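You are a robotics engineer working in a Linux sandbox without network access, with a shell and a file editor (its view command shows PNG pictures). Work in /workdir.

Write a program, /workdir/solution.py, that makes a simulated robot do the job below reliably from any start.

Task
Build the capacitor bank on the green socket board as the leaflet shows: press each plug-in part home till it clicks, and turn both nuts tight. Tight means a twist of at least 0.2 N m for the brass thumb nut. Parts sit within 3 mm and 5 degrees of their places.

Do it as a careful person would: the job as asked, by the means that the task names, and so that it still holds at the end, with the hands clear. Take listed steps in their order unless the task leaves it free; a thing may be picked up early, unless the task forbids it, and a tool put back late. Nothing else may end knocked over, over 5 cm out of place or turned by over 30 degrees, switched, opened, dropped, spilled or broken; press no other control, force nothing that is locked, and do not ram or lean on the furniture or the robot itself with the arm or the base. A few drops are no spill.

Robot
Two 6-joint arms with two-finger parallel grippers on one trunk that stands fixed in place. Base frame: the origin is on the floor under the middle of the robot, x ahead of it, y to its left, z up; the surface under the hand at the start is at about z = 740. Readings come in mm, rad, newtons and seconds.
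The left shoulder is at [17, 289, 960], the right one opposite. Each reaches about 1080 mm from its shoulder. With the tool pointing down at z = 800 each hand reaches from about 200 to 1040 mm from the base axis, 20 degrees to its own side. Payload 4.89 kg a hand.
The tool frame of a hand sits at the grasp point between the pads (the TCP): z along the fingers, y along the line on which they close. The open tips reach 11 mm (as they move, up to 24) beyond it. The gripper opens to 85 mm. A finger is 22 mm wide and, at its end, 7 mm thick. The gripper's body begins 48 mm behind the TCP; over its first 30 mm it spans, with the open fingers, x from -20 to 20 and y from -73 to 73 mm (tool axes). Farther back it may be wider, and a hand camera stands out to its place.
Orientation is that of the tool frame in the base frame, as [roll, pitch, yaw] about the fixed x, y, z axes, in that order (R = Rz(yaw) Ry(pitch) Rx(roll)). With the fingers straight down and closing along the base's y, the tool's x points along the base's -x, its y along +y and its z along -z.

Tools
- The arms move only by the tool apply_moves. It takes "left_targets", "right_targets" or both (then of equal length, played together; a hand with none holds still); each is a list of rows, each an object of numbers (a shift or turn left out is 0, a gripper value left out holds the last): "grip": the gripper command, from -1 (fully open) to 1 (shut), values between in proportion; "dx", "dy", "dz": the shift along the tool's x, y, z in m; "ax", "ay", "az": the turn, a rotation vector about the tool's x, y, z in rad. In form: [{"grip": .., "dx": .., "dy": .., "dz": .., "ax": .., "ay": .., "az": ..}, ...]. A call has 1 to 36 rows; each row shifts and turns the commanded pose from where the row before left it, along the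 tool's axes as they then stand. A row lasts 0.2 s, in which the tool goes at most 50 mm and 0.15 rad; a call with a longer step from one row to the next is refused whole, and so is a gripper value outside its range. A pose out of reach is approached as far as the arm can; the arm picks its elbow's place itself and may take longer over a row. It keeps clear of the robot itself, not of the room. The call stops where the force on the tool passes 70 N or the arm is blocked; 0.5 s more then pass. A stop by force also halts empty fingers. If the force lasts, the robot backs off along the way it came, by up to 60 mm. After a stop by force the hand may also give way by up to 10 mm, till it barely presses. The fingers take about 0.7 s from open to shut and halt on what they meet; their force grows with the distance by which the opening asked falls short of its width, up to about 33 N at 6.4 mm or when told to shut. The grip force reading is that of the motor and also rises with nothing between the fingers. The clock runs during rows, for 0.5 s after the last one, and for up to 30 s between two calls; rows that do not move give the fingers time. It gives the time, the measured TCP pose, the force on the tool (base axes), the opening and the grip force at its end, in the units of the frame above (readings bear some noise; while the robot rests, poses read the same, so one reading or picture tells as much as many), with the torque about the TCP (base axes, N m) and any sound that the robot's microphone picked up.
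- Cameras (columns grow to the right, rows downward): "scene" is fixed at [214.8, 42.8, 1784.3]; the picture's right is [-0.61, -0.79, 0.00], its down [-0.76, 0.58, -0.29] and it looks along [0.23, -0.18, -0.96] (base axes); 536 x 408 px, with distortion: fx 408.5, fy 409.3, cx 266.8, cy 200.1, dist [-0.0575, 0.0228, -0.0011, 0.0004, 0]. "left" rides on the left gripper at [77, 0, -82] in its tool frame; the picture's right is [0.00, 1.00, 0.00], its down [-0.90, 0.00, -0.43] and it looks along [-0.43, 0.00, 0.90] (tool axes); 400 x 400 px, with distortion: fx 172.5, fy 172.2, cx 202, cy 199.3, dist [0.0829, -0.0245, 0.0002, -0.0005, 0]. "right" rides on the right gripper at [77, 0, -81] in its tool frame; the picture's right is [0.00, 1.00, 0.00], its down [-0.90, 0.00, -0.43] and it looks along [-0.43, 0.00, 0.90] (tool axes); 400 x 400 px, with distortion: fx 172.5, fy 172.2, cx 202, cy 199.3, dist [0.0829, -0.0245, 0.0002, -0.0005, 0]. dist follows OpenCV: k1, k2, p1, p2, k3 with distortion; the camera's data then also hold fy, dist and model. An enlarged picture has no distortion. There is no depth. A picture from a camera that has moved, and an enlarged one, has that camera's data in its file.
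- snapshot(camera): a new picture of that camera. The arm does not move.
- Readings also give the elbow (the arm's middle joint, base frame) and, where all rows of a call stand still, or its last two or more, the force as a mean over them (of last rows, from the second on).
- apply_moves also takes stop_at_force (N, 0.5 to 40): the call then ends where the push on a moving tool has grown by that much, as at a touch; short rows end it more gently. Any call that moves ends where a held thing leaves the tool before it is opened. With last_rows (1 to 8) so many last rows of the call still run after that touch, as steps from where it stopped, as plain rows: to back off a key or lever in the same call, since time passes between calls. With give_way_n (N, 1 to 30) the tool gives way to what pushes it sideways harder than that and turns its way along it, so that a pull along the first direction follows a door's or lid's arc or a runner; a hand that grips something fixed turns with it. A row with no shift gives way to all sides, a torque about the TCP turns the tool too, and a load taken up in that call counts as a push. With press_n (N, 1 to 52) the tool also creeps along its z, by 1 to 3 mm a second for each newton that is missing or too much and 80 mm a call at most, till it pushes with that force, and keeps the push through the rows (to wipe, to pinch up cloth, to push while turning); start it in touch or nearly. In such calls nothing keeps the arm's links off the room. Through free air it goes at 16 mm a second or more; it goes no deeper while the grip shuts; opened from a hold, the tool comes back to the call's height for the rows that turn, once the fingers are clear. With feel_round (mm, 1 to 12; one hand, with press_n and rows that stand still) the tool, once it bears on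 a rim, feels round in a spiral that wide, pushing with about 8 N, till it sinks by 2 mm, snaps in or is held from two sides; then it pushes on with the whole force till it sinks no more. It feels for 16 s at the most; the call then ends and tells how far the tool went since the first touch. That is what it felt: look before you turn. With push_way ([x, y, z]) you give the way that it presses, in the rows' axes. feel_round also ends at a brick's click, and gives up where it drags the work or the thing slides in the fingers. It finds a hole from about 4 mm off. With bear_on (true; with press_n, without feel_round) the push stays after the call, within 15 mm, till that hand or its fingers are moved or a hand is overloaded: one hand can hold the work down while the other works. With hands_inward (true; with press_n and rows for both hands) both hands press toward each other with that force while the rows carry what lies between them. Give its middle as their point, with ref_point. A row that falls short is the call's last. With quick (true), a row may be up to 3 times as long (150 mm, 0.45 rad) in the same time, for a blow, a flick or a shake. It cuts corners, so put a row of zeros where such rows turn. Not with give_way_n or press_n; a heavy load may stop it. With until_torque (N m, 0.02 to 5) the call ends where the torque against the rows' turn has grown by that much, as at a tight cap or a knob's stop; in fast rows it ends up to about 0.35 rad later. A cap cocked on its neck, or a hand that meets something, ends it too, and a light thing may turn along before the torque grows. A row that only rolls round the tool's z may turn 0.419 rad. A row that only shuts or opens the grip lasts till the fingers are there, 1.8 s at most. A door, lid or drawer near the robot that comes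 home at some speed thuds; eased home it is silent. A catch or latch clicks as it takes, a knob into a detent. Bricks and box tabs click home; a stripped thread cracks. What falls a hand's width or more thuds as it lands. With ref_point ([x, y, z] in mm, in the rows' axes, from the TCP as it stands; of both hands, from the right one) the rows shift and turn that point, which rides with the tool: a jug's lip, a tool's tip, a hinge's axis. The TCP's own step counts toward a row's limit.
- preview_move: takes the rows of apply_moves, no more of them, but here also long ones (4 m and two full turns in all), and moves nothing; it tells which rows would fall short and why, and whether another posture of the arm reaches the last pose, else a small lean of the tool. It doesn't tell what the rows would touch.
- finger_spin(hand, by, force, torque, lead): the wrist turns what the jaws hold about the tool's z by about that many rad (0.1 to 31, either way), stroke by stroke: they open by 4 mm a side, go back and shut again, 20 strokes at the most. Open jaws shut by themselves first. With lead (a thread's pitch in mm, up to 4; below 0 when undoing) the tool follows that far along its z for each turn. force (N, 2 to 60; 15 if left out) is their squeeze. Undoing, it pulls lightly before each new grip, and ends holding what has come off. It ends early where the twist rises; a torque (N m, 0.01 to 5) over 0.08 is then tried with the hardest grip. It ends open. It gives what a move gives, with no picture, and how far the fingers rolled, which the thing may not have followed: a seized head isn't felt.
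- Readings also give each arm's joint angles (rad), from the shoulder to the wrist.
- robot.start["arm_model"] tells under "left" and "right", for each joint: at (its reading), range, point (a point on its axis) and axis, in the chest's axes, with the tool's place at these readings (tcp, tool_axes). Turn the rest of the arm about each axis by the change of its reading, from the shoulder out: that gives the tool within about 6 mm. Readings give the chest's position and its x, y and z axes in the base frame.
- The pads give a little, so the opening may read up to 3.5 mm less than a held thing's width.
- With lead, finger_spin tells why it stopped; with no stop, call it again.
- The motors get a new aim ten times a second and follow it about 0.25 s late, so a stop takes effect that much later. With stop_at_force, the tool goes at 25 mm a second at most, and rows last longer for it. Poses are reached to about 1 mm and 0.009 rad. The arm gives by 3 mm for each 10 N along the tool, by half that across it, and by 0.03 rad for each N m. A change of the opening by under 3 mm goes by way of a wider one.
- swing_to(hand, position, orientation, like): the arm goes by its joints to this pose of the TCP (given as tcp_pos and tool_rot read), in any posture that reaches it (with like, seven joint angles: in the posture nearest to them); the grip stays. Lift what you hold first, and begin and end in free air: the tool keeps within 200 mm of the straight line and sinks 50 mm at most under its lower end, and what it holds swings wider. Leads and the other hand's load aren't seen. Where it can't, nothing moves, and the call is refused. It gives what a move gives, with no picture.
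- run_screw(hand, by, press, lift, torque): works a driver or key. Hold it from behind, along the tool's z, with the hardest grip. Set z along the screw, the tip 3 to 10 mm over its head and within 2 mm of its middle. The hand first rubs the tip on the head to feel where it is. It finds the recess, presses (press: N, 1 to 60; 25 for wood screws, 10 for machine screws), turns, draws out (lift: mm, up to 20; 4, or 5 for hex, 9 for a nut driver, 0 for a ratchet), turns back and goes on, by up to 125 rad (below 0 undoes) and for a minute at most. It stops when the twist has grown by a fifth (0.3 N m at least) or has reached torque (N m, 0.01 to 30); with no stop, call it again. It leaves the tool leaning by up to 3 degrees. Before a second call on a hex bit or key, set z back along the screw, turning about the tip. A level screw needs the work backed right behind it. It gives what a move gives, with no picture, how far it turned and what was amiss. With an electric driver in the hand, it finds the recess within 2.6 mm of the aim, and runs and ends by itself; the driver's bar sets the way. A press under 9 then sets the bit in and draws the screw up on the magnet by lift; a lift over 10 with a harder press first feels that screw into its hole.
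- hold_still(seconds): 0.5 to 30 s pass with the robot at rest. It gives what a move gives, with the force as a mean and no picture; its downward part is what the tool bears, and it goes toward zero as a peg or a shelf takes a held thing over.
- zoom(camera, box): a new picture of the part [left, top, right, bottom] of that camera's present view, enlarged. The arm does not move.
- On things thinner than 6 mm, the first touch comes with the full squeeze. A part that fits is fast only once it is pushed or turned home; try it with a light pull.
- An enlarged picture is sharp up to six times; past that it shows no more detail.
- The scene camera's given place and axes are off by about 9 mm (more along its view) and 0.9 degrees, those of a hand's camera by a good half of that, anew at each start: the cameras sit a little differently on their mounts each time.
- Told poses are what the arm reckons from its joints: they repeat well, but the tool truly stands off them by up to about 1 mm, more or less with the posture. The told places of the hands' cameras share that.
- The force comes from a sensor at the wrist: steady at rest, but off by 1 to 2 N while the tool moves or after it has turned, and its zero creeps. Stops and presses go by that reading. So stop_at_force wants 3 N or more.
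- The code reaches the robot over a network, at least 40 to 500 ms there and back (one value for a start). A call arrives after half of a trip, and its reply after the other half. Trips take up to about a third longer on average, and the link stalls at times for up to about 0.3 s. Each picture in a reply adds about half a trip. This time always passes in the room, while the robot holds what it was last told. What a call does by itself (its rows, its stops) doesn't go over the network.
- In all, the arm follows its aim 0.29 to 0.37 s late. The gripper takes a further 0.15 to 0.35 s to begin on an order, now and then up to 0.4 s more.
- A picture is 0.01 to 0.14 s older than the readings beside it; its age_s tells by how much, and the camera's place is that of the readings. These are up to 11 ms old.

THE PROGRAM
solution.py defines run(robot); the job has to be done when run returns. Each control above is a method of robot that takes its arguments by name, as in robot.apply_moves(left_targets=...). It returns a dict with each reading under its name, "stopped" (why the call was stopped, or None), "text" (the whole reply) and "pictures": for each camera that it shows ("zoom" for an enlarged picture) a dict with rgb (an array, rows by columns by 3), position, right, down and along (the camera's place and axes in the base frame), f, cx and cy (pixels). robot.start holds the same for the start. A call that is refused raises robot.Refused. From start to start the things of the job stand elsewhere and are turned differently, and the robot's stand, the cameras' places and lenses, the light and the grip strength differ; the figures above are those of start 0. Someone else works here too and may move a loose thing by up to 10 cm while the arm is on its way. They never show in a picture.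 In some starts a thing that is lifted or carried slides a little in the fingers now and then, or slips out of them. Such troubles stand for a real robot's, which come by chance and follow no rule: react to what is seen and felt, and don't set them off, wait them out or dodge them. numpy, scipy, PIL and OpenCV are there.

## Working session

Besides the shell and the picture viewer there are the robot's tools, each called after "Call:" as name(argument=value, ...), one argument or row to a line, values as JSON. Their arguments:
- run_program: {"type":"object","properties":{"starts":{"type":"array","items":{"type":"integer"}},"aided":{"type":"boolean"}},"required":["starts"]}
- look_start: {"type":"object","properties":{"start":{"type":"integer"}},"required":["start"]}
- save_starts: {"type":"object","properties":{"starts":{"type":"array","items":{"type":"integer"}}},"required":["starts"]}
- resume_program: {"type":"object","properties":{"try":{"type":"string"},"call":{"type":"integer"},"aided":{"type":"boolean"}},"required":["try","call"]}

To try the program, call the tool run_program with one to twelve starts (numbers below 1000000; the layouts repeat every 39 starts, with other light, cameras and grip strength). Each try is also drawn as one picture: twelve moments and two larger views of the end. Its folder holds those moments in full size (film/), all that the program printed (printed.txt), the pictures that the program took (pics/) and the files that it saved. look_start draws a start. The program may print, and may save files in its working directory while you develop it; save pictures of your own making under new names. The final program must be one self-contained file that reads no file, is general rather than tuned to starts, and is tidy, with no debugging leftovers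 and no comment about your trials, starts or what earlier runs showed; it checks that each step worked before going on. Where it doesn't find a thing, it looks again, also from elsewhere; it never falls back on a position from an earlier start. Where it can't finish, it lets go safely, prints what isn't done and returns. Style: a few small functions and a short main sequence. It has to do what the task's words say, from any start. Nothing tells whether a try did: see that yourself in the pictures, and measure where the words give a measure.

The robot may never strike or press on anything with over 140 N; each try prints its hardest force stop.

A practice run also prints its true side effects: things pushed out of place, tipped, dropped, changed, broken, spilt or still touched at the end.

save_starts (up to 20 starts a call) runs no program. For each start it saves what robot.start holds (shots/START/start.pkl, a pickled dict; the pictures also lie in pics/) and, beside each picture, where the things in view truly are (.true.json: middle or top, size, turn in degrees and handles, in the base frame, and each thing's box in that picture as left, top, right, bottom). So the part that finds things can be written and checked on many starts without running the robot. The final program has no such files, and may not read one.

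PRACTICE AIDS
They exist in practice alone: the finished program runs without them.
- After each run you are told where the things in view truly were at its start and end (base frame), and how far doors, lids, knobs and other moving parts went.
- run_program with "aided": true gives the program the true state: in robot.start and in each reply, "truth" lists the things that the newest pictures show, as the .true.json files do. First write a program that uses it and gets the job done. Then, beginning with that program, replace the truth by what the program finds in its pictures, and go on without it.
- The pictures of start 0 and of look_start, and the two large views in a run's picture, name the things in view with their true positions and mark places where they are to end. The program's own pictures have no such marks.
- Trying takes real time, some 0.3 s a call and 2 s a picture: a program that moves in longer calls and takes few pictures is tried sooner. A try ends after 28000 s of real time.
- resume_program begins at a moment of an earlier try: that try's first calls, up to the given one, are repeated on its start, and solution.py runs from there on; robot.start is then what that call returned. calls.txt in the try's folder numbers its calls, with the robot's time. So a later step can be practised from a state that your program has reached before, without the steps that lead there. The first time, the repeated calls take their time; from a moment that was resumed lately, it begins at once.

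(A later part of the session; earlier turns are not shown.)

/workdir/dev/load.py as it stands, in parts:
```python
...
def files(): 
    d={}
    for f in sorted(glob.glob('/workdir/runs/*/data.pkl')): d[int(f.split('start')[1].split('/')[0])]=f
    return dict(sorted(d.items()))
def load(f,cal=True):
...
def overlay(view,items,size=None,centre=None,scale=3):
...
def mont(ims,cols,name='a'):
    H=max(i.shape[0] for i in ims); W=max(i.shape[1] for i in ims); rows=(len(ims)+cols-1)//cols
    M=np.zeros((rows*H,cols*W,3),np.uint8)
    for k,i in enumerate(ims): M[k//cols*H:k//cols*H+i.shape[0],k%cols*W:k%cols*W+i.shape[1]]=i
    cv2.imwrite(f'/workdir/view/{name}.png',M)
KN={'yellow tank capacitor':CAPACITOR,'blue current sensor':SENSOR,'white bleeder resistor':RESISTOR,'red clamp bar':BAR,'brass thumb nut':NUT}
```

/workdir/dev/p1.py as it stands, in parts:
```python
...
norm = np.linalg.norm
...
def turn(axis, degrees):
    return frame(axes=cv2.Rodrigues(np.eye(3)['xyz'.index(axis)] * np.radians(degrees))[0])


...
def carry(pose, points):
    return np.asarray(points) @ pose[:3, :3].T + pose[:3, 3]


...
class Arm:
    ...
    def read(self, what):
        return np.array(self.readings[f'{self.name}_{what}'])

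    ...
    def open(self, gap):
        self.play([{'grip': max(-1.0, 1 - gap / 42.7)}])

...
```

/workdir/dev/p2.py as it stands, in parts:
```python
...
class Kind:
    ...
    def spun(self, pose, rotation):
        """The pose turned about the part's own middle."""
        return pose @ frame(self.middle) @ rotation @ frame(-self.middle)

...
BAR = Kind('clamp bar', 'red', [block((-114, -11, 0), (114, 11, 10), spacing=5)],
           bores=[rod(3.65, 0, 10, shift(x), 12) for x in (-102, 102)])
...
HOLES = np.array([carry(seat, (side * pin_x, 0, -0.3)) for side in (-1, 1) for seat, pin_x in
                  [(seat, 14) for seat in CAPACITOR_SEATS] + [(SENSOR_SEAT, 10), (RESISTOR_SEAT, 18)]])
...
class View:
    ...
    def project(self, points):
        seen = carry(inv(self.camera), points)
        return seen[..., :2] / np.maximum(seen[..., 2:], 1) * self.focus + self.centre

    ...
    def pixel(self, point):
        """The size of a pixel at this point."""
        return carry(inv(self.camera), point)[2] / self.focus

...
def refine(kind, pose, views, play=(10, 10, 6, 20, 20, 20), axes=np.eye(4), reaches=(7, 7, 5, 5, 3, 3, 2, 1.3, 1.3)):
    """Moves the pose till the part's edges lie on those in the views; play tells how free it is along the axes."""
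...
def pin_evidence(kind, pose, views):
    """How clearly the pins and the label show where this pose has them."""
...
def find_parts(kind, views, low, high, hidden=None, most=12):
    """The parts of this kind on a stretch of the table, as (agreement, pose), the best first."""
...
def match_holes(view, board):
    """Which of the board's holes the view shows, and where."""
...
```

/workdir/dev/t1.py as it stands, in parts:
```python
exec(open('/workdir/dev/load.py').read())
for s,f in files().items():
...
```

Call:
run_program(
  starts=[24,18,5,6,7,10,12,15,17,23,29,36],
  aided=true,
)

```text
start 24: the program ran to its end; ended at 108 s after 82 calls; force stops 0; side effects: none; picture: runs/013_start24/film.png
truly, at the start (base frame, mm): red clamp bar middle [593.0, 5.0, 755.0], turned -87.0 degrees; yellow tank capacitor middle [679.0, 256.0, 763.0], turned 95.0 degrees; yellow tank capacitor middle [686.0, 183.0, 755.0], turned -48.0 degrees; yellow tank capacitor middle [883.0, 303.0, 750.0], turned -47.0 degrees; yellow tank capacitor middle [497.0, 224.0, 750.0], turned -76.0 degrees; yellow tank capacitor middle [787.0, 237.0, 755.0], turned 178.0 degrees; yellow tank capacitor middle [445.0, 312.0, 750.0], turned -5.0 degrees; blue current sensor middle [546.0, -176.0, 748.0], turned 23.0 degrees; white bleeder resistor middle [518.0, -19.0, 753.0], turned -65.0 degrees; brass thumb nut middle [798.0, 151.0, 749.0], turned 78.0 degrees; brass thumb nut middle [639.0, -156.0, 749.0], turned -164.0 degrees; antistatic pad middle [752.0, -196.0, 747.0], turned -90.0 degrees; yellow patch plug middle [740.0, -381.0, 747.0], turned -90.0 degrees; small parts carton middle [925.0, -258.0, 785.0], turned -90.0 degrees; yellow patch lead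 middle [626.0, -414.0, 743.0]; yellow patch plug middle [740.0, -447.0, 747.0], turned -90.0 degrees
truly, at the end (base frame, mm): red clamp bar middle [593.0, 5.0, 755.0], turned -87.0 degrees; yellow tank capacitor middle [679.0, 256.0, 763.0], turned 95.0 degrees; yellow tank capacitor middle [686.0, 183.0, 755.0], turned -48.0 degrees; yellow tank capacitor middle [883.0, 303.0, 750.0], turned -47.0 degrees; yellow tank capacitor middle [497.0, 224.0, 750.0], turned -76.0 degrees; yellow tank capacitor middle [787.0, 237.0, 755.0], turned 178.0 degrees; yellow tank capacitor middle [445.0, 312.0, 750.0], turned -5.0 degrees; blue current sensor middle [546.0, -176.0, 748.0], turned 23.0 degrees; white bleeder resistor middle [518.0, -19.0, 753.0], turned -65.0 degrees; brass thumb nut middle [798.0, 151.0, 749.0], turned 78.0 degrees; brass thumb nut middle [639.0, -156.0, 749.0], turned -164.0 degrees; yellow patch lead middle [626.0, -414.0, 743.0]; yellow patch plug middle [740.0, -381.0, 747.0], turned -90.0 degrees; antistatic pad middle [752.0, -196.0, 747.0], turned -90.0 degrees; orange patch lead middle [626.0, -532.0, 743.0]; orange patch plug middle [740.0, -499.0, 747.0], turned -90.0 degrees
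11 parts

start 18: the program ran to its end; ended at 103 s after 82 calls; force stops 0; side effects: none; picture: runs/013_start18/film.png
truly, at the start (base frame, mm): red clamp bar middle [541.0, 54.0, 755.0], turned -90.0 degrees; yellow tank capacitor middle [795.0, 320.0, 750.0], turned -95.0 degrees; yellow tank capacitor middle [473.0, 46.0, 750.0], turned -98.0 degrees; yellow tank capacitor middle [444.0, 198.0, 750.0], turned 122.0 degrees; yellow tank capacitor middle [774.0, 83.0, 750.0], turned -22.0 degrees; yellow tank capacitor middle [523.0, 343.0, 750.0], turned -21.0 degrees; yellow tank capacitor middle [492.0, 298.0, 750.0], turned 157.0 degrees; blue current sensor middle [558.0, -180.0, 748.0], turned 151.0 degrees; white bleeder resistor middle [628.0, -138.0, 753.0], turned -66.0 degrees; brass thumb nut middle [534.0, -261.0, 749.0], turned -79.0 degrees; brass thumb nut middle [426.0, -98.0, 749.0], turned 130.0 degrees; antistatic pad middle [702.0, 258.0, 747.0], turned -90.0 degrees; antistatic pad middle [595.0, 258.0, 747.0], turned -90.0 degrees; yellow patch plug middle [691.0, -381.0, 747.0], turned -90.0 degrees; small parts carton middle [875.0, -342.0, 785.0], turned -88.0 degrees; antistatic pad middle [702.0, -196.0, 747.0], turned -90.0 degrees
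truly, at the end (base frame, mm): red clamp bar middle [541.0, 54.0, 755.0], turned -90.0 degrees; yellow tank capacitor middle [795.0, 320.0, 750.0], turned -95.0 degrees; yellow tank capacitor middle [473.0, 46.0, 750.0], turned -98.0 degrees; yellow tank capacitor middle [444.0, 198.0, 750.0], turned 122.0 degrees; yellow tank capacitor middle [774.0, 83.0, 750.0], turned -22.0 degrees; yellow tank capacitor middle [523.0, 343.0, 750.0], turned -21.0 degrees; yellow tank capacitor middle [492.0, 298.0, 750.0], turned 157.0 degrees; blue current sensor middle [558.0, -180.0, 748.0], turned 151.0 degrees; white bleeder resistor middle [628.0, -138.0, 753.0], turned -66.0 degrees; brass thumb nut middle [534.0, -261.0, 749.0], turned -79.0 degrees; brass thumb nut middle [426.0, -98.0, 749.0], turned 130.0 degrees; yellow patch lead middle [576.0, -414.0, 743.0]; yellow patch plug middle [691.0, -381.0, 747.0], turned -90.0 degrees; yellow patch plug middle [691.0, -447.0, 747.0], turned -90.0 degrees; orange patch lead middle [576.0, -532.0, 743.0]; orange patch plug middle [691.0, -499.0, 747.0], turned -90.0 degrees
11 parts

start 5: the program ran to its end; ended at 94 s after 82 calls; force stops 0; side effects: none; picture: runs/013_start5/film.png
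truly, at the start (base frame, mm): red clamp bar middle [538.0, 3.0, 755.0], turned -85.0 degrees; yellow tank capacitor middle [422.0, 2.0, 750.0], turned 88.0 degrees; yellow tank capacitor middle [618.0, 276.0, 767.0], turned -80.0 degrees; yellow tank capacitor middle [490.0, 218.0, 750.0], turned -86.0 degrees; yellow tank capacitor middle [779.0, 255.0, 750.0], turned -125.0 degrees; yellow tank capacitor middle [549.0, 306.0, 750.0], turned -52.0 degrees; yellow tank capacitor middle [729.0, 138.0, 754.0], turned 1.0 degrees; blue current sensor middle [743.0, 40.0, 748.0], turned 158.0 degrees; white bleeder resistor middle [576.0, -298.0, 753.0], turned -19.0 degrees; brass thumb nut middle [398.0, -115.0, 749.0], turned 16.0 degrees; brass thumb nut middle [637.0, -169.0, 749.0], turned 153.0 degrees; antistatic pad middle [702.0, -196.0, 747.0], turned -90.0 degrees; yellow patch plug middle [690.0, -381.0, 747.0], turned -90.0 degrees; small parts carton middle [875.0, -258.0, 785.0], turned -90.0 degrees; yellow patch lead middle [576.0, -414.0, 743.0]; yellow patch plug middle [690.0, -447.0, 747.0], turned -90.0 degrees
truly, at the end (base frame, mm): red clamp bar middle [538.0, 3.0, 755.0], turned -85.0 degrees; yellow tank capacitor middle [422.0, 2.0, 750.0], turned 88.0 degrees; yellow tank capacitor middle [618.0, 276.0, 767.0], turned -80.0 degrees; yellow tank capacitor middle [490.0, 218.0, 750.0], turned -86.0 degrees; yellow tank capacitor middle [779.0, 255.0, 750.0], turned -125.0 degrees; yellow tank capacitor middle [549.0, 306.0, 750.0], turned -52.0 degrees; yellow tank capacitor middle [729.0, 138.0, 754.0], turned 1.0 degrees; blue current sensor middle [743.0, 40.0, 748.0], turned 158.0 degrees; white bleeder resistor middle [576.0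, -298.0, 753.0], turned -19.0 degrees; brass thumb nut middle [398.0, -115.0, 749.0], turned 16.0 degrees; brass thumb nut middle [637.0, -169.0, 749.0], turned 153.0 degrees; yellow patch lead middle [576.0, -414.0, 743.0]; yellow patch plug middle [690.0, -447.0, 747.0], turned -90.0 degrees; yellow patch plug middle [690.0, -381.0, 747.0], turned -90.0 degrees; orange patch lead middle [576.0, -532.0, 743.0]; orange patch plug middle [690.0, -499.0, 747.0], turned -90.0 degrees
11 parts

start 6: the program ran to its end; ended at 100 s after 82 calls; force stops 0; side effects: none; picture: runs/013_start6/film.png
truly, at the start (base frame, mm): red clamp bar middle [532.0, 10.0, 755.0], turned -92.0 degrees; yellow tank capacitor middle [433.0, 208.0, 750.0], turned -147.0 degrees; yellow tank capacitor middle [847.0, 245.0, 751.0], turned 148.0 degrees; yellow tank capacitor middle [474.0, -52.0, 750.0], turned 86.0 degrees; yellow tank capacitor middle [645.0, 304.0, 750.0], turned 174.0 degrees; yellow tank capacitor middle [421.0, 306.0, 750.0], turned -76.0 degrees; yellow tank capacitor middle [785.0, -79.0, 750.0], turned 53.0 degrees; blue current sensor middle [417.0, -276.0, 748.0], turned -106.0 degrees; white bleeder resistor middle [669.0, -181.0, 756.0], turned -125.0 degrees; brass thumb nut middle [805.0, -278.0, 749.0], turned -24.0 degrees; brass thumb nut middle [709.0, -302.0, 749.0], turned 15.0 degrees; antistatic pad middle [628.0, -193.0, 747.0], turned -61.0 degrees; yellow patch plug middle [690.0, -381.0, 747.0], turned -90.0 degrees; yellow patch lead middle [576.0, -414.0, 743.0]; antistatic pad middle [581.0, 257.0, 747.0], turned -79.0 degrees; antistatic pad middle [702.0, 258.0, 747.0], turned -90.0 degrees
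truly, at the end (base frame, mm): red clamp bar middle [532.0, 10.0, 755.0], turned -92.0 degrees; yellow tank capacitor middle [433.0, 208.0, 750.0], turned -147.0 degrees; yellow tank capacitor middle [846.0, 246.0, 750.0], turned -32.0 degrees; yellow tank capacitor middle [474.0, -52.0, 750.0], turned 86.0 degrees; yellow tank capacitor middle [645.0, 304.0, 750.0], turned 174.0 degrees; yellow tank capacitor middle [421.0, 306.0, 750.0], turned -76.0 degrees; yellow tank capacitor middle [785.0, -79.0, 750.0], turned 53.0 degrees; blue current sensor middle [417.0, -276.0, 748.0], turned -106.0 degrees; white bleeder resistor middle [669.0, -181.0, 756.0], turned -125.0 degrees; brass thumb nut middle [805.0, -278.0, 749.0], turned -24.0 degrees; brass thumb nut middle [709.0, -302.0, 749.0], turned 15.0 degrees; yellow patch plug middle [690.0, -447.0, 747.0], turned -90.0 degrees; yellow patch plug middle [690.0, -381.0, 747.0], turned -90.0 degrees; orange patch plug middle [690.0, -499.0, 747.0], turned -90.0 degrees; small parts carton middle [875.0, -342.0, 785.0], turned -88.0 degrees; orange patch plug middle [690.0, -565.0, 747.0], turned -90.0 degrees
11 parts

start 7: the program ran to its end; ended at 142 s after 82 calls; force stops 0; side effects: none; picture: runs/013_start7/film.png
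truly, at the start (base frame, mm): red clamp bar middle [591.0, 71.0, 755.0], turned -91.0 degrees; yellow tank capacitor middle [489.0, 134.0, 750.0], turned 146.0 degrees; yellow tank capacitor middle [445.0, 73.0, 750.0], turned 157.0 degrees; yellow tank capacitor middle [833.0, 272.0, 750.0], turned 0.0 degrees; yellow tank capacitor middle [832.0, 318.0, 750.0], turned -178.0 degrees; yellow tank capacitor middle [724.0, 355.0, 767.0], turned -45.0 degrees; yellow tank capacitor middle [827.0, 180.0, 750.0], turned -175.0 degrees; blue current sensor middle [834.0, -79.0, 748.0], turned -140.0 degrees; white bleeder resistor middle [660.0, -105.0, 753.0], turned 112.0 degrees; brass thumb nut middle [825.0, -131.0, 749.0], turned 6.0 degrees; brass thumb nut middle [744.0, -286.0, 749.0], turned 103.0 degrees; antistatic pad middle [752.0, -146.0, 747.0], turned -90.0 degrees; antistatic pad middle [645.0, 308.0, 747.0], turned -90.0 degrees; antistatic pad middle [747.0, 316.0, 747.0], turned -91.0 degrees; yellow patch lead middle [626.0, -364.0, 743.0]; yellow patch plug middle [741.0, -331.0, 747.0], turned -90.0 degrees
truly, at the end (base frame, mm): red clamp bar middle [591.0, 71.0, 755.0], turned -91.0 degrees; yellow tank capacitor middle [489.0, 134.0, 750.0], turned 146.0 degrees; yellow tank capacitor middle [445.0, 73.0, 750.0], turned 157.0 degrees; yellow tank capacitor middle [833.0, 272.0, 750.0], turned 0.0 degrees; yellow tank capacitor middle [832.0, 318.0, 750.0], turned -178.0 degrees; yellow tank capacitor middle [724.0, 355.0, 767.0], turned -45.0 degrees; yellow tank capacitor middle [827.0, 180.0, 750.0], turned -175.0 degrees; blue current sensor middle [834.0, -79.0, 748.0], turned -140.0 degrees; white bleeder resistor middle [660.0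, -105.0, 753.0], turned 112.0 degrees; brass thumb nut middle [825.0, -131.0, 749.0], turned 6.0 degrees; brass thumb nut middle [744.0, -286.0, 749.0], turned 103.0 degrees; yellow patch plug middle [741.0, -397.0, 747.0], turned -90.0 degrees; orange patch plug middle [741.0, -449.0, 747.0], turned -90.0 degrees; yellow patch plug middle [741.0, -331.0, 747.0], turned -90.0 degrees; orange patch plug middle [741.0, -515.0, 747.0], turned -90.0 degrees; yellow patch lead middle [626.0, -364.0, 743.0]
11 parts

start 10: the program ran to its end; ended at 129 s after 82 calls; force stops 0; side effects: none; picture: runs/013_start10/film.png
truly, at the start (base frame, mm): red clamp bar middle [491.0, -21.0, 755.0], turned -90.0 degrees; yellow tank capacitor middle [369.0, 188.0, 750.0], turned 55.0 degrees; yellow tank capacitor middle [378.0, 62.0, 750.0], turned -131.0 degrees; yellow tank capacitor middle [771.0, 222.0, 750.0], turned -79.0 degrees; yellow tank capacitor middle [595.0, 233.0, 750.0], turned -8.0 degrees; yellow tank capacitor middle [689.0, -28.0, 750.0], turned -4.0 degrees; yellow tank capacitor middle [442.0, 225.0, 750.0], turned 33.0 degrees; blue current sensor middle [566.0, -305.0, 748.0], turned 147.0 degrees; white bleeder resistor middle [509.0, -201.0, 753.0], turned 45.0 degrees; brass thumb nut middle [412.0, -206.0, 749.0], turned -53.0 degrees; brass thumb nut middle [385.0, -148.0, 749.0], turned -53.0 degrees; antistatic pad middle [652.0, -246.0, 747.0], turned -90.0 degrees; yellow patch plug middle [640.0, -431.0, 747.0], turned -90.0 degrees; small parts carton middle [825.0, -308.0, 785.0], turned -90.0 degrees; socket board middle [600.0, -20.0, 778.0], turned -90.0 degrees; small parts carton middle [825.0, -308.0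, 755.0], turned -88.0 degrees
truly, at the end (base frame, mm): red clamp bar middle [491.0, -21.0, 755.0], turned -90.0 degrees; yellow tank capacitor middle [369.0, 188.0, 750.0], turned 55.0 degrees; yellow tank capacitor middle [378.0, 62.0, 750.0], turned -131.0 degrees; yellow tank capacitor middle [771.0, 222.0, 750.0], turned -79.0 degrees; yellow tank capacitor middle [595.0, 233.0, 750.0], turned -8.0 degrees; yellow tank capacitor middle [689.0, -28.0, 750.0], turned -4.0 degrees; yellow tank capacitor middle [442.0, 225.0, 750.0], turned 33.0 degrees; blue current sensor middle [566.0, -305.0, 748.0], turned 147.0 degrees; white bleeder resistor middle [509.0, -201.0, 753.0], turned 45.0 degrees; brass thumb nut middle [412.0, -206.0, 749.0], turned -53.0 degrees; brass thumb nut middle [385.0, -148.0, 749.0], turned -53.0 degrees; yellow patch plug middle [640.0, -431.0, 747.0], turned -90.0 degrees; yellow patch lead middle [526.0, -464.0, 743.0]; yellow patch plug middle [640.0, -497.0, 747.0], turned -90.0 degrees; orange patch plug middle [640.0, -549.0, 747.0], turned -90.0 degrees; orange patch lead middle [526.0, -582.0, 743.0]
11 parts

start 12: the program ran to its end; ended at 99 s after 82 calls; force stops 0; side effects: none; picture: runs/013_start12/film.png
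truly, at the start (base frame, mm): red clamp bar middle [517.0, -78.0, 755.0], turned -98.0 degrees; yellow tank capacitor middle [394.0, 128.0, 750.0], turned 128.0 degrees; yellow tank capacitor middle [512.0, 212.0, 750.0], turned 33.0 degrees; yellow tank capacitor middle [647.0, 88.0, 750.0], turned -79.0 degrees; yellow tank capacitor middle [773.0, -99.0, 750.0], turned -8.0 degrees; yellow tank capacitor middle [773.0, 89.0, 750.0], turned 59.0 degrees; yellow tank capacitor middle [744.0, 231.0, 750.0], turned -179.0 degrees; blue current sensor middle [633.0, -297.0, 748.0], turned -123.0 degrees; white bleeder resistor middle [534.0, -251.0, 753.0], turned -140.0 degrees; brass thumb nut middle [430.0, -129.0, 749.0], turned -8.0 degrees; brass thumb nut middle [767.0, -167.0, 749.0], turned 78.0 degrees; antistatic pad middle [595.0, 158.0, 747.0], turned -90.0 degrees; antistatic pad middle [697.0, 158.0, 747.0], turned -86.0 degrees; antistatic pad middle [702.0, -296.0, 747.0], turned -90.0 degrees; socket board middle [650.0, -70.0, 778.0], turned -90.0 degrees; yellow patch lead middle [576.0, -514.0, 743.0]
truly, at the end (base frame, mm): red clamp bar middle [517.0, -78.0, 755.0], turned -98.0 degrees; yellow tank capacitor middle [394.0, 128.0, 750.0], turned 128.0 degrees; yellow tank capacitor middle [512.0, 212.0, 750.0], turned 33.0 degrees; yellow tank capacitor middle [647.0, 88.0, 750.0], turned -79.0 degrees; yellow tank capacitor middle [773.0, -99.0, 750.0], turned -8.0 degrees; yellow tank capacitor middle [773.0, 89.0, 750.0], turned 59.0 degrees; yellow tank capacitor middle [744.0, 231.0, 750.0], turned -179.0 degrees; blue current sensor middle [633.0, -297.0, 748.0], turned -123.0 degrees; white bleeder resistor middle [534.0, -251.0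, 753.0], turned -140.0 degrees; brass thumb nut middle [430.0, -129.0, 749.0], turned -8.0 degrees; brass thumb nut middle [767.0, -167.0, 749.0], turned 78.0 degrees; yellow patch plug middle [690.0, -481.0, 747.0], turned -90.0 degrees; yellow patch lead middle [576.0, -514.0, 743.0]; antistatic pad middle [702.0, -296.0, 747.0], turned -90.0 degrees; yellow patch plug middle [690.0, -547.0, 747.0], turned -90.0 degrees; orange patch plug middle [690.0, -599.0, 747.0], turned -90.0 degrees
11 parts

start 15: the program ran to its end; ended at 105 s after 82 calls; force stops 0; side effects: none; picture: runs/013_start15/film.png
truly, at the start (base frame, mm): red clamp bar middle [541.0, -14.0, 755.0], turned -95.0 degrees; yellow tank capacitor middle [846.0, 300.0, 750.0], turned 34.0 degrees; yellow tank capacitor middle [555.0, 161.0, 750.0], turned 71.0 degrees; yellow tank capacitor middle [526.0, 229.0, 750.0], turned 19.0 degrees; yellow tank capacitor middle [803.0, 261.0, 755.0], turned -126.0 degrees; yellow tank capacitor middle [457.0, 38.0, 750.0], turned -72.0 degrees; yellow tank capacitor middle [764.0, 234.0, 750.0], turned 82.0 degrees; blue current sensor middle [759.0, -14.0, 748.0], turned 91.0 degrees; white bleeder resistor middle [553.0, -168.0, 753.0], turned -151.0 degrees; brass thumb nut middle [428.0, 103.0, 749.0], turned 171.0 degrees; brass thumb nut middle [807.0, -272.0, 749.0], turned 63.0 degrees; antistatic pad middle [701.0, 243.0, 747.0], turned -84.0 degrees; antistatic pad middle [595.0, 258.0, 747.0], turned -90.0 degrees; bar rest middle [541.0, -14.0, 745.0], turned -95.0 degrees; socket board middle [650.0, 30.0, 778.0], turned -90.0 degrees; antistatic pad middle [702.0, -196.0, 747.0], turned -90.0 degrees
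truly, at the end (base frame, mm): red clamp bar middle [541.0, -14.0, 755.0], turned -95.0 degrees; yellow tank capacitor middle [846.0, 300.0, 750.0], turned 34.0 degrees; yellow tank capacitor middle [555.0, 161.0, 750.0], turned 71.0 degrees; yellow tank capacitor middle [526.0, 229.0, 750.0], turned 19.0 degrees; yellow tank capacitor middle [803.0, 261.0, 755.0], turned -126.0 degrees; yellow tank capacitor middle [457.0, 38.0, 750.0], turned -72.0 degrees; yellow tank capacitor middle [764.0, 234.0, 750.0], turned 82.0 degrees; blue current sensor middle [759.0, -14.0, 748.0], turned 91.0 degrees; white bleeder resistor middle [553.0, -168.0, 753.0], turned -151.0 degrees; brass thumb nut middle [428.0, 103.0, 749.0], turned 171.0 degrees; brass thumb nut middle [807.0, -272.0, 749.0], turned 63.0 degrees; small parts carton middle [875.0, -342.0, 785.0], turned -88.0 degrees; small parts carton middle [875.0, -342.0, 755.0], turned -93.0 degrees; small parts carton middle [937.0, -342.0, 785.0], turned -91.0 degrees; small parts carton middle [875.0, -258.0, 785.0], turned -90.0 degrees; small parts carton middle [937.0, -342.0, 755.0], turned -86.0 degrees
11 parts

start 17: the program ran to its end; ended at 97 s after 82 calls; force stops 0; side effects: none; picture: runs/013_start17/film.png
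truly, at the start (base frame, mm): red clamp bar middle [493.0, -84.0, 755.0], turned -94.0 degrees; yellow tank capacitor middle [395.0, 69.0, 750.0], turned 88.0 degrees; yellow tank capacitor middle [378.0, 146.0, 750.0], turned 89.0 degrees; yellow tank capacitor middle [742.0, 132.0, 750.0], turned 171.0 degrees; yellow tank capacitor middle [698.0, 239.0, 750.0], turned -58.0 degrees; yellow tank capacitor middle [427.0, 125.0, 750.0], turned 20.0 degrees; yellow tank capacitor middle [623.0, 239.0, 754.0], turned -87.0 degrees; blue current sensor middle [722.0, -116.0, 748.0], turned 148.0 degrees; white bleeder resistor middle [426.0, -172.0, 753.0], turned 2.0 degrees; brass thumb nut middle [471.0, -384.0, 749.0], turned 9.0 degrees; brass thumb nut middle [416.0, -15.0, 749.0], turned 120.0 degrees; antistatic pad middle [652.0, -296.0, 747.0], turned -90.0 degrees; socket board middle [600.0, -70.0, 778.0], turned -90.0 degrees; antistatic pad middle [653.0, 149.0, 747.0], turned -87.0 degrees; small parts carton middle [825.0, -358.0, 785.0], turned -90.0 degrees; bar rest middle [493.0, -84.0, 745.0], turned -94.0 degrees
truly, at the end (base frame, mm): red clamp bar middle [493.0, -84.0, 755.0], turned -94.0 degrees; yellow tank capacitor middle [395.0, 69.0, 750.0], turned 88.0 degrees; yellow tank capacitor middle [378.0, 146.0, 750.0], turned 89.0 degrees; yellow tank capacitor middle [742.0, 132.0, 750.0], turned 171.0 degrees; yellow tank capacitor middle [698.0, 239.0, 750.0], turned -58.0 degrees; yellow tank capacitor middle [427.0, 125.0, 750.0], turned 20.0 degrees; yellow tank capacitor middle [623.0, 239.0, 754.0], turned -87.0 degrees; blue current sensor middle [722.0, -116.0, 748.0], turned 148.0 degrees; white bleeder resistor middle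 [426.0, -172.0, 753.0], turned 2.0 degrees; brass thumb nut middle [471.0, -384.0, 749.0], turned 9.0 degrees; brass thumb nut middle [416.0, -15.0, 749.0], turned 120.0 degrees; yellow patch lead middle [526.0, -514.0, 743.0]; orange patch lead middle [526.0, -632.0, 743.0]; yellow patch plug middle [640.0, -481.0, 747.0], turned -90.0 degrees; yellow patch plug middle [640.0, -547.0, 747.0], turned -90.0 degrees; orange patch plug middle [640.0, -599.0, 747.0], turned -90.0 degrees
11 parts

start 23: the program ran to its end; ended at 96 s after 82 calls; force stops 0; side effects: none; picture: runs/013_start23/film.png
truly, at the start (base frame, mm): red clamp bar middle [469.0, -84.0, 755.0], turned -91.0 degrees; yellow tank capacitor middle [510.0, 217.0, 767.0], turned 141.0 degrees; yellow tank capacitor middle [442.0, 114.0, 750.0], turned 61.0 degrees; yellow tank capacitor middle [335.0, 99.0, 750.0], turned -22.0 degrees; yellow tank capacitor middle [604.0, 198.0, 754.0], turned 176.0 degrees; yellow tank capacitor middle [685.0, 44.0, 750.0], turned 77.0 degrees; yellow tank capacitor middle [735.0, 171.0, 750.0], turned -56.0 degrees; blue current sensor middle [572.0, -397.0, 748.0], turned -104.0 degrees; white bleeder resistor middle [585.0, -294.0, 753.0], turned 134.0 degrees; brass thumb nut middle [716.0, -266.0, 749.0], turned -96.0 degrees; brass thumb nut middle [366.0, -41.0, 749.0], turned 151.0 degrees; antistatic pad middle [652.0, -296.0, 747.0], turned -90.0 degrees; antistatic pad middle [533.0, 148.0, 747.0], turned -94.0 degrees; yellow patch plug middle [640.0, -481.0, 747.0], turned -90.0 degrees; socket board middle [600.0, -70.0, 778.0], turned -90.0 degrees; bar rest middle [469.0, -84.0, 745.0], turned -91.0 degrees
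truly, at the end (base frame, mm): red clamp bar middle [469.0, -84.0, 755.0], turned -91.0 degrees; yellow tank capacitor middle [510.0, 217.0, 767.0], turned 141.0 degrees; yellow tank capacitor middle [442.0, 114.0, 750.0], turned 61.0 degrees; yellow tank capacitor middle [335.0, 99.0, 750.0], turned -22.0 degrees; yellow tank capacitor middle [604.0, 198.0, 754.0], turned 176.0 degrees; yellow tank capacitor middle [685.0, 44.0, 750.0], turned 77.0 degrees; yellow tank capacitor middle [735.0, 171.0, 750.0], turned -56.0 degrees; blue current sensor middle [572.0, -397.0, 748.0], turned -104.0 degrees; white bleeder resistor middle [585.0, -294.0, 753.0], turned 134.0 degrees; brass thumb nut middle [716.0, -266.0, 749.0], turned -96.0 degrees; brass thumb nut middle [366.0, -41.0, 749.0], turned 151.0 degrees; yellow patch plug middle [640.0, -547.0, 747.0], turned -90.0 degrees; yellow patch plug middle [640.0, -481.0, 747.0], turned -90.0 degrees; yellow patch lead middle [526.0, -514.0, 743.0]; orange patch plug middle [640.0, -599.0, 747.0], turned -90.0 degrees; orange patch lead middle [526.0, -632.0, 743.0]
11 parts

start 29: the program ran to its end; ended at 103 s after 82 calls; force stops 0; side effects: none; picture: runs/013_start29/film.png
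truly, at the start (base frame, mm): red clamp bar middle [493.0, -13.0, 755.0], turned -88.0 degrees; yellow tank capacitor middle [431.0, 193.0, 750.0], turned 28.0 degrees; yellow tank capacitor middle [371.0, 33.0, 750.0], turned -110.0 degrees; yellow tank capacitor middle [415.0, -181.0, 750.0], turned -2.0 degrees; yellow tank capacitor middle [717.0, 171.0, 750.0], turned -88.0 degrees; yellow tank capacitor middle [610.0, 166.0, 755.0], turned 180.0 degrees; yellow tank capacitor middle [753.0, 231.0, 750.0], turned 95.0 degrees; blue current sensor middle [688.0, -361.0, 748.0], turned 76.0 degrees; white bleeder resistor middle [500.0, -214.0, 753.0], turned 73.0 degrees; brass thumb nut middle [340.0, -109.0, 749.0], turned -131.0 degrees; brass thumb nut middle [367.0, -44.0, 749.0], turned -41.0 degrees; antistatic pad middle [652.0, -246.0, 747.0], turned -90.0 degrees; small parts carton middle [825.0, -308.0, 785.0], turned -90.0 degrees; antistatic pad middle [654.0, 208.0, 747.0], turned -88.0 degrees; small parts carton middle [825.0, -392.0, 785.0], turned -88.0 degrees; small parts carton middle [825.0, -308.0, 755.0], turned -88.0 degrees
truly, at the end (base frame, mm): red clamp bar middle [493.0, -13.0, 755.0], turned -88.0 degrees; yellow tank capacitor middle [431.0, 193.0, 750.0], turned 28.0 degrees; yellow tank capacitor middle [371.0, 33.0, 750.0], turned -110.0 degrees; yellow tank capacitor middle [415.0, -181.0, 750.0], turned -2.0 degrees; yellow tank capacitor middle [717.0, 171.0, 750.0], turned -88.0 degrees; yellow tank capacitor middle [610.0, 166.0, 755.0], turned 180.0 degrees; yellow tank capacitor middle [753.0, 231.0, 750.0], turned 95.0 degrees; blue current sensor middle [688.0, -361.0, 748.0], turned 76.0 degrees; white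 bleeder resistor middle [500.0, -214.0, 753.0], turned 73.0 degrees; brass thumb nut middle [340.0, -109.0, 749.0], turned -131.0 degrees; brass thumb nut middle [367.0, -44.0, 749.0], turned -41.0 degrees; yellow patch plug middle [640.0, -497.0, 747.0], turned -90.0 degrees; yellow patch plug middle [640.0, -431.0, 747.0], turned -90.0 degrees; orange patch plug middle [640.0, -549.0, 747.0], turned -90.0 degrees; small parts carton middle [825.0, -392.0, 785.0], turned -88.0 degrees; small parts carton middle [825.0, -392.0, 755.0], turned -93.0 degrees
11 parts

start 36: the program ran to its end; ended at 96 s after 82 calls; force stops 0; side effects: none; picture: runs/013_start36/film.png
truly, at the start (base frame, mm): red clamp bar middle [543.0, -23.0, 755.0], turned -89.0 degrees; yellow tank capacitor middle [749.0, -48.0, 750.0], turned -101.0 degrees; yellow tank capacitor middle [487.0, -89.0, 750.0], turned 126.0 degrees; yellow tank capacitor middle [631.0, 147.0, 754.0], turned -2.0 degrees; yellow tank capacitor middle [455.0, 52.0, 750.0], turned -93.0 degrees; yellow tank capacitor middle [747.0, 68.0, 750.0], turned -99.0 degrees; yellow tank capacitor middle [792.0, 205.0, 750.0], turned 175.0 degrees; blue current sensor middle [428.0, 6.0, 748.0], turned -56.0 degrees; white bleeder resistor middle [627.0, -255.0, 753.0], turned -111.0 degrees; brass thumb nut middle [714.0, -372.0, 749.0], turned 159.0 degrees; brass thumb nut middle [538.0, -222.0, 749.0], turned -108.0 degrees; antistatic pad middle [702.0, -246.0, 747.0], turned -90.0 degrees; yellow patch plug middle [690.0, -431.0, 747.0], turned -90.0 degrees; antistatic pad middle [586.0, 210.0, 747.0], turned -96.0 degrees; small parts carton middle [875.0, -308.0, 785.0], turned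 -90.0 degrees; yellow patch lead middle [576.0, -464.0, 743.0]
truly, at the end (base frame, mm): red clamp bar middle [543.0, -23.0, 755.0], turned -89.0 degrees; yellow tank capacitor middle [749.0, -48.0, 750.0], turned -101.0 degrees; yellow tank capacitor middle [487.0, -89.0, 750.0], turned 126.0 degrees; yellow tank capacitor middle [631.0, 147.0, 754.0], turned -2.0 degrees; yellow tank capacitor middle [455.0, 52.0, 750.0], turned -93.0 degrees; yellow tank capacitor middle [747.0, 68.0, 750.0], turned -99.0 degrees; yellow tank capacitor middle [792.0, 205.0, 750.0], turned 175.0 degrees; blue current sensor middle [428.0, 6.0, 748.0], turned -56.0 degrees; white bleeder resistor middle [627.0, -255.0, 753.0], turned -111.0 degrees; brass thumb nut middle [714.0, -372.0, 749.0], turned 159.0 degrees; brass thumb nut middle [538.0, -222.0, 749.0], turned -108.0 degrees; yellow patch plug middle [690.0, -497.0, 747.0], turned -90.0 degrees; orange patch plug middle [690.0, -549.0, 747.0], turned -90.0 degrees; yellow patch plug middle [690.0, -431.0, 747.0], turned -90.0 degrees; orange patch plug middle [690.0, -615.0, 747.0], turned -90.0 degrees; small parts carton middle [875.0, -392.0, 785.0], turned -88.0 degrees
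11 parts
```

```bash
cd /workdir; cat > dev/t2.py <<'EOF'
exec(open('/workdir/dev/load.py').read())
sel=sys.argv[1:] 
ims={k:[] for k in KN.values()}; st={k:[] for k in KN.values()}
for s,f in files().items():
    D=load(f); P=[e for e in D['log'] if e['tag']=='part']
    for e,e2 in zip(P[::2],P[1::2]):
        t=e['part']; kind=KN[t['name']]
        if sel and kind.name.split()[-1] not in sel: continue
        c=np.array(t['centre']); V=[e['view'],e2['view']]; t0=time.time(); r=140 if kind is BAR else 60
        F=find_parts(kind,V,c-r,c+r,most=4); dt=time.time()-t0
        if not F: print(s,kind.name,c,'NONE'); continue
        cen=lambda p: carry(p,(kind.tips.min(0)+kind.tips.max(0))/2)
        sc,p=min(F,key=lambda x:norm(cen(x[1])-c)); err=cen(p)-c; tilt=np.degrees(np.arccos(np.clip(p[2,2],-1,1)))
        alt=kind.spun(p,turn('y',180)); ev=pin_evidence(kind,p,V); ev2=pin_evidence(kind,refine(kind,alt,V),V)
        st[kind].append(np.r_[err,tilt-t['tilt'],sc,ev-ev2,dt])
        bad=norm(err)>1.6 or abs(tilt-t['tilt'])>3 or sc<.6 or (kind.pins and ev-ev2<.25)
        if bad:
            print(s,kind.name,c,'err',err,'tilt %.0f/%d score %.2f ev %.2f %.2f'%(tilt,t['tilt'],sc,ev,ev2),[round(x[0],2) for x in F])
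            for v in V: ims[kind].append(cv2.putText(overlay(v,[(kind,p)],2*r*.8 if kind is not BAR else 260,c,2.4),f'{s}',(3,14),0,.5,(0,0,255),1))
for k,v in st.items():
    if v: v=np.array(v); print(k.name,len(v),'mean',np.median(v,0),'std',v.std(0),'min',v.min(0))
A=sum(ims.values(),[])
if A: mont(A[:48],8)
EOF
time python3 dev/t2.py
```

```text
0 capacitor [412.  13. 750.] err [-1.98 -0.45  0.32] tilt 89/90 score 0.87 ev 0.79 -0.41 [np.float64(0.88), np.float64(0.87), np.float64(0.78)]
0 clamp bar [ 540. -152.  755.] err [ 0.48  0.45 -0.16] tilt 5/0 score 1.00 ev 0.00 0.00 [np.float64(1.0)]
5 capacitor [618. 276. 767.] err [ 0.66 -0.26 -1.49] tilt 2/0 score 0.85 ev 0.22 -0.41 [np.float64(0.85), np.float64(0.63)]
5 sensor [743.  40. 748.] err [0.12 0.42 0.88] tilt 84/90 score 0.88 ev 0.49 -0.23 [np.float64(0.88)]
5 clamp bar [538.   3. 755.] err [ 0.58  0.51 -1.58] tilt 6/0 score 0.99 ev 0.00 0.00 [np.float64(0.99)]
6 capacitor [847. 245. 751.] err [-1.52  1.17 -1.25] tilt 91/85 score 0.89 ev 1.28 -0.33 [np.float64(0.89)]
6 clamp bar [532.  10. 755.] err [ 0.39  0.81 -0.73] tilt 8/0 score 1.00 ev 0.00 0.00 [np.float64(1.0)]
6 thumb nut [ 805. -278.  749.] err [-0.51  0.85 -0.09] tilt 3/0 score 1.00 ev 0.00 0.00 [np.float64(1.0), np.float64(0.23), np.float64(0.2), np.float64(0.18)]
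7 capacitor [724. 355. 767.] err [-0.2  -1.16 -0.25] tilt 4/0 score 0.95 ev 0.23 -0.42 [np.float64(0.95)]
7 capacitor [833. 272. 750.] err [ 0.63 -0.22 -0.27] tilt 83/90 score 0.88 ev 1.00 -0.39 [np.float64(0.88), np.float64(0.8)]
7 capacitor [827. 180. 750.] err [ 0.96  0.29 -0.22] tilt 86/90 score 0.91 ev 1.11 -0.41 [np.float64(0.91)]
7 clamp bar [591.  71. 755.] err [ 0.22 -0.48 -0.44] tilt 5/0 score 1.00 ev 0.00 0.00 [np.float64(1.0)]
7 sensor [834. -79. 748.] err [-0.37 -0.52  2.18] tilt 89/90 score 0.86 ev 0.57 -0.06 [np.float64(0.86)]
8 capacitor [849. 231. 750.] err [-1.09 -0.25  0.74] tilt 85/90 score 0.92 ev 1.24 -0.36 [np.float64(0.92), np.float64(0.82)]
8 clamp bar [581. -89. 755.] err [-0.03  0.13  0.72] tilt 5/0 score 0.99 ev 0.00 0.00 [np.float64(0.99)]
10 capacitor [595. 233. 750.] err [0.59 0.38 0.1 ] tilt 94/90 score 0.91 ev 1.04 -0.40 [np.float64(0.91)]
10 clamp bar [491. -21. 755.] err [ 0.47 -0.12 -0.81] tilt 5/0 score 0.99 ev 0.00 0.00 [np.float64(0.99)]
10 thumb nut [ 385. -148.  749.] err [-0.07 -0.3   0.38] tilt 4/0 score 0.92 ev 0.00 0.00 [np.float64(0.99), np.float64(0.92)]
12 capacitor [744. 231. 750.] err [-0.3   1.7   0.69] tilt 97/90 score 0.89 ev 0.81 -0.42 [np.float64(0.89)]
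12 capacitor [773.  89. 750.] err [-0.27  1.3   1.35] tilt 91/90 score 0.92 ev 1.02 -0.34 [np.float64(0.92)]
12 clamp bar [517. -78. 755.] err [ 0.82  0.72 -0.44] tilt 6/0 score 1.00 ev 0.00 0.00 [np.float64(1.0)]
12 capacitor [773. -99. 750.] err [ 1.37  1.13 -0.84] tilt 84/90 score 0.97 ev 1.13 -0.44 [np.float64(0.97)]
12 thumb nut [ 430. -129.  749.] err [ 0.16  0.8  -0.18] tilt 4/0 score 0.96 ev 0.00 0.00 [np.float64(0.96)]
13 capacitor [716. 267. 750.] err [-0.46  1.07  1.19] tilt 92/90 score 0.86 ev 1.00 -0.39 [np.float64(0.86)]
13 capacitor [444. 246. 750.] err [ 0.07  0.35 -0.54] tilt 86/90 score 0.92 ev 1.18 -0.46 [np.float64(0.93), np.float64(0.92)]
13 thumb nut [ 498. -142.  749.] err [-0.35 -0.48  1.67] tilt 2/0 score 1.00 ev 0.00 0.00 [np.float64(1.0)]
13 resistor [ 808. -189.  753.] err [-0.29  0.31  1.75] tilt 1/0 score 0.97 ev 0.00 -0.35 [np.float64(0.97), np.float64(0.66), np.float64(0.47)]
13 thumb nut [ 419. -202.  749.] err [ 0.28 -1.17  1.17] tilt 3/0 score 1.00 ev 0.00 0.00 [np.float64(1.0)]
14 capacitor [590. 159. 767.] err [ 1.69  0.   -1.06] tilt 2/0 score 0.88 ev 0.27 -0.36 [np.float64(0.88), np.float64(0.83)]
15 capacitor [803. 261. 755.] err [-0.28 -1.34 -1.22] tilt 42/43 score 1.00 ev 0.58 -0.40 [np.float64(1.0), np.float64(0.96), np.float64(0.67)]
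15 clamp bar [541. -14. 755.] err [-0.03 -0.76 -0.88] tilt 7/0 score 0.94 ev 0.00 0.00 [np.float64(0.94)]
15 sensor [759. -14. 748.] err [ 1.03 -0.97  1.16] tilt 81/90 score 0.82 ev 0.42 -0.26 [np.float64(0.82)]
15 thumb nut [ 807. -272.  749.] err [-1.35 -1.54  0.41] tilt 2/0 score 1.00 ev 0.00 0.00 [np.float64(1.0), np.float64(0.39), np.float64(0.28), np.float64(0.27)]
17 capacitor [623. 239. 754.] err [ 0.89 -0.33  1.1 ] tilt 58/61 score 0.95 ev 0.84 -0.45 [np.float64(0.95), np.float64(0.35)]
17 clamp bar [493. -84. 755.] err [ 0.93 -0.39 -1.64] tilt 10/0 score 0.99 ev 0.00 0.00 [np.float64(0.99)]
18 capacitor [523. 343. 750.] err [  0.31  -0.02 -16.26] tilt 91/90 score 0.97 ev 0.79 -0.37 [np.float64(0.97), np.float64(0.85)]
18 capacitor [795. 320. 750.] err [ -0.12  -0.3  -18.75] tilt 91/90 score 0.96 ev 1.25 -0.31 [np.float64(0.96)]
18 capacitor [492. 298. 750.] err [  0.21   0.05 -18.67] tilt 91/90 score 0.94 ev 1.09 -0.32 [np.float64(0.94), np.float64(0.3)]
18 capacitor [444. 198. 750.] err [-7.05  5.98 10.93] tilt 81/90 score 0.53 ev -0.24 -0.39 [np.float64(0.53)]
18 capacitor [774.  83. 750.] err [  0.77  -0.14 -17.7 ] tilt 89/90 score 0.92 ev 1.22 -0.31 [np.float64(0.92)]
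18 clamp bar [541.  54. 755.] err [  0.7   -0.02 -18.74] tilt 6/0 score 1.00 ev 0.00 0.00 [np.float64(1.0)]
18 capacitor [473.  46. 750.] err [  1.33  -0.44 -18.6 ] tilt 91/90 score 0.96 ev 1.21 -0.31 [np.float64(0.96)]
18 thumb nut [426. -98. 749.] err [  0.    -1.78 -15.76] tilt 5/0 score 0.98 ev 0.00 0.00 [np.float64(0.98)]
18 resistor [ 628. -138.  753.] err [-0.51 -1.77 -9.11] tilt 179/0 score 0.99 ev -0.35 0.00 [np.float64(0.99)]
18 sensor [ 558. -180.  748.] err [-2.27 -4.56  0.33] tilt 71/90 score 0.42 ev 0.02 0.13 [np.float64(0.42)]
18 thumb nut [ 534. -261.  749.] err [-0.88 -1.49 -4.41] tilt 6/0 score 0.74 ev 0.00 0.00 [np.float64(0.74)]
23 capacitor [510. 217. 767.] err [ 0.43 -0.45 -1.22] tilt 3/0 score 0.96 ev 0.22 -0.40 [np.float64(0.96)]
23 clamp bar [469. -84. 755.] err [-0.06 -0.35 -0.35] tilt 4/0 score 0.99 ev 0.00 0.00 [np.float64(0.99)]
24 clamp bar [593.   5. 755.] err [ 0.1   0.16 -0.33] tilt 5/0 score 0.93 ev 0.00 0.00 [np.float64(0.93)]
24 sensor [ 546. -176.  748.] err [ 0.62 -1.07  0.72] tilt 84/90 score 0.91 ev 0.32 -0.18 [np.float64(0.91)]
29 capacitor [753. 231. 750.] err [ 0.5  -0.01 -0.13] tilt 86/90 score 0.89 ev 1.18 -0.42 [np.float64(0.89), np.float64(0.34)]
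29 clamp bar [493. -13. 755.] err [-0.33 -0.33 -0.06] tilt 5/0 score 0.98 ev 0.00 0.00 [np.float64(0.98)]
29 thumb nut [367. -44. 749.] err [ 0.11 -0.86  0.74] tilt 3/0 score 1.00 ev 0.00 0.00 [np.float64(1.0), np.float64(0.57)]
29 thumb nut [ 340. -109.  749.] err [-0.05 -0.3   0.89] tilt 3/0 score 1.00 ev 0.00 0.00 [np.float64(1.0), np.float64(0.82)]
29 capacitor [ 415. -181.  750.] err [-0.18 -0.02 -0.07] tilt 93/90 score 0.90 ev 1.00 -0.37 [np.float64(0.9)]
29 resistor [ 500. -214.  753.] err [ 0.22 -0.1   0.59] tilt 4/0 score 0.97 ev 0.00 -0.35 [np.float64(0.97)]
30 capacitor [773. 295. 750.] err [ 0.04 -0.15 -1.87] tilt 89/90 score 1.00 ev 0.88 -0.37 [np.float64(1.0)]
30 capacitor [730. 152. 755.] err [ 0.52 -0.17 -1.51] tilt 60/59 score 0.83 ev 0.76 -0.17 [np.float64(0.83)]
30 clamp bar [439. -26. 755.] err [ 0.19  0.14 -0.99] tilt 3/0 score 0.95 ev 0.00 0.00 [np.float64(0.95)]
30 thumb nut [ 549. -314.  749.] err [ 0.14 -0.06  0.77] tilt 4/0 score 1.00 ev 0.00 0.00 [np.float64(1.0)]
36 clamp bar [543. -23. 755.] err [ 1.13  0.53 -1.57] tilt 7/0 score 0.99 ev 0.00 0.00 [np.float64(0.99)]
capacitor 102 mean [ 0.14 -0.03 -0.26 -0.18  0.92  1.41  0.3 ] std [0.94 0.83 4.08 2.4  0.06 0.3  0.17] min [ -7.05  -1.34 -18.75  -9.47   0.53   0.15   0.26]
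sensor 17 mean [ 0.04 -0.16  0.61 -1.49  0.89  0.74  0.29] std [0.8  1.19 0.59 4.73 0.11 0.24 0.01] min [ -2.27  -4.56  -0.85 -18.81   0.42  -0.12   0.28]
resistor 17 mean [0.12 0.31 0.28 1.47 0.99 0.35 0.24] std [ 0.45  0.62  2.29 41.81  0.01  0.16  0.13] min [-1.01 -1.77 -9.11 -1.67  0.94 -0.35  0.21]
clamp bar 17 mean [ 0.39 -0.02 -0.44  5.24  0.99  0.    0.28] std [0.38 0.44 4.31 2.18 0.02 0.   0.03] min [ -0.33  -0.76 -18.74   0.07   0.93   0.     0.26]
thumb nut 34 mean [ 0.05 -0.06  0.25  2.29  1.    0.    0.25] std [0.49 0.68 2.89 1.16 0.05 0.   0.15] min [ -1.35  -1.78 -15.76   0.3    0.74   0.     0.22]
real	1m26.480s
user	1m23.779s
sys	0m2.056s
```

```bash
cd /workdir; cat > dev/t1.py <<'EOF'
exec(open('/workdir/dev/load.py').read())
for s,f in files().items():
    t=time.time(); D=load(f); b=D['board']
    print(s,'rough',D['rough'][0][:2,3],'%.2f'%D['rough'][1],'board',b[:3,3],'%.2f'%np.degrees(np.arctan2(b[1,0],b[0,0])),sum([len(match_holes(v,b)[0]) for v in D['V']('board')]),'off',D['arms'][0].offset*2,D['arms'][0].mount[:3,3],D['arms'][1].mount[:3,3],
      'res %.2f'%np.sqrt(np.mean(np.concatenate([((v.project(carry(b,HOLES)[w])-sp)*v.pixel(b[:3,3])).ravel()**2 for v in D['V']('board') for w,sp in [match_holes(v,b)]]))))
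EOF
python3 dev/t1.py
```

```text
0 rough [ 644. -116.] 0.53 board [ 649.91 -120.05  762.11] -0.07 160 off [-1.64 -0.28 -0.18] [ 76.35   4.48 -74.02] [ 75.79  -1.17 -81.35] res 0.14
5 rough [652.  26.] 0.47 board [649.83  29.76 761.84] 0.03 160 off [-0.31  0.    0.15] [ 79.45  -0.05 -83.07] [ 80.31  -1.44 -82.59] res 0.13
6 rough [650.  30.] 0.51 board [649.6   30.28 761.9 ] 0.06 160 off [-0.64 -0.85  1.13] [ 72.93  -1.5  -80.73] [ 83.36  -4.23 -88.45] res 0.13
7 rough [700.  86.] 0.49 board [699.7   80.32 761.84] 0.16 158 off [ 0.33 -0.41  0.09] [ 73.33  -3.32 -69.22] [ 81.51  -1.69 -73.91] res 0.11
8 rough [702. -70.] 0.51 board [699.72 -70.09 762.1 ] -0.10 160 off [0.1  0.67 0.5 ] [ 74.27  -0.62 -80.34] [ 77.41   3.39 -91.03] res 0.15
10 rough [598. -18.] 0.50 board [599.71 -20.42 762.21] 0.02 160 off [-0.38  0.71 -0.24] [ 75.4    2.18 -81.49] [ 76.53   4.38 -77.4 ] res 0.12
12 rough [652. -72.] 0.52 board [649.88 -69.24 762.29] 0.01 160 off [-0.81 -0.12 -0.12] [ 80.54   3.17 -77.1 ] [ 77.8   -0.72 -84.03] res 0.11
13 rough [598.  30.] 0.57 board [599.91  29.73 762.16] -0.10 160 off [-0.22  0.35 -0.11] [ 75.87   1.95 -79.76] [ 78.32   1.   -77.78] res 0.10
14 rough [650. -68.] 0.48 board [650.57 -69.85 762.39] 0.12 160 off [-0.8   0.17 -0.25] [ 81.86  -9.82 -91.68] [ 78.21   0.93 -75.31] res 0.17
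15 rough [652.  34.] 0.53 board [649.77  29.4  761.6 ] 0.06 160 off [-0.06 -0.64 -0.29] [ 77.52   0.22 -83.38] [ 75.79  -0.52 -80.79] res 0.12
17 rough [600. -70.] 0.49 board [599.9  -70.51 761.84] -0.02 160 off [-0.34 -0.02  0.03] [ 80.02  -3.26 -79.4 ] [ 79.73   0.92 -77.65] res 0.10
18 rough [650.  36.] 0.45 board [650.42  29.67 742.45] 0.13 155 off [ 0.25 -0.79 38.13] [ 83.47  -1.43 -53.4 ] [ 75.03   3.62 -91.51] res 0.36
23 rough [606. -70.] 0.45 board [599.68 -70.06 761.64] 0.02 160 off [-0.03 -0.32  0.01] [ 79.4   -3.39 -73.42] [ 82.57   1.22 -90.57] res 0.11
24 rough [698.  32.] 0.53 board [699.98  30.13 762.1 ] -0.17 160 off [0.58 0.8  0.26] [ 79.55   0.45 -83.69] [ 75.02  -1.16 -83.12] res 0.16
29 rough [598. -24.] 0.51 board [599.76 -20.2  762.33] -0.12 160 off [ 0.54  0.12 -1.22] [ 75.41  -1.93 -82.66] [ 72.95   3.02 -80.72] res 0.09
30 rough [600. -24.] 0.47 board [599.31 -20.31 761.97] 0.10 160 off [ 0.38  0.47 -0.18] [ 78.15  -0.39 -70.  ] [ 80.92  -4.54 -83.01] res 0.19
36 rough [654. -20.] 0.49 board [649.7  -20.16 761.9 ] 0.07 160 off [-0.86 -0.58 -0.35] [ 80.23  -2.58 -89.75] [ 80.82  -4.47 -91.26] res 0.12
```

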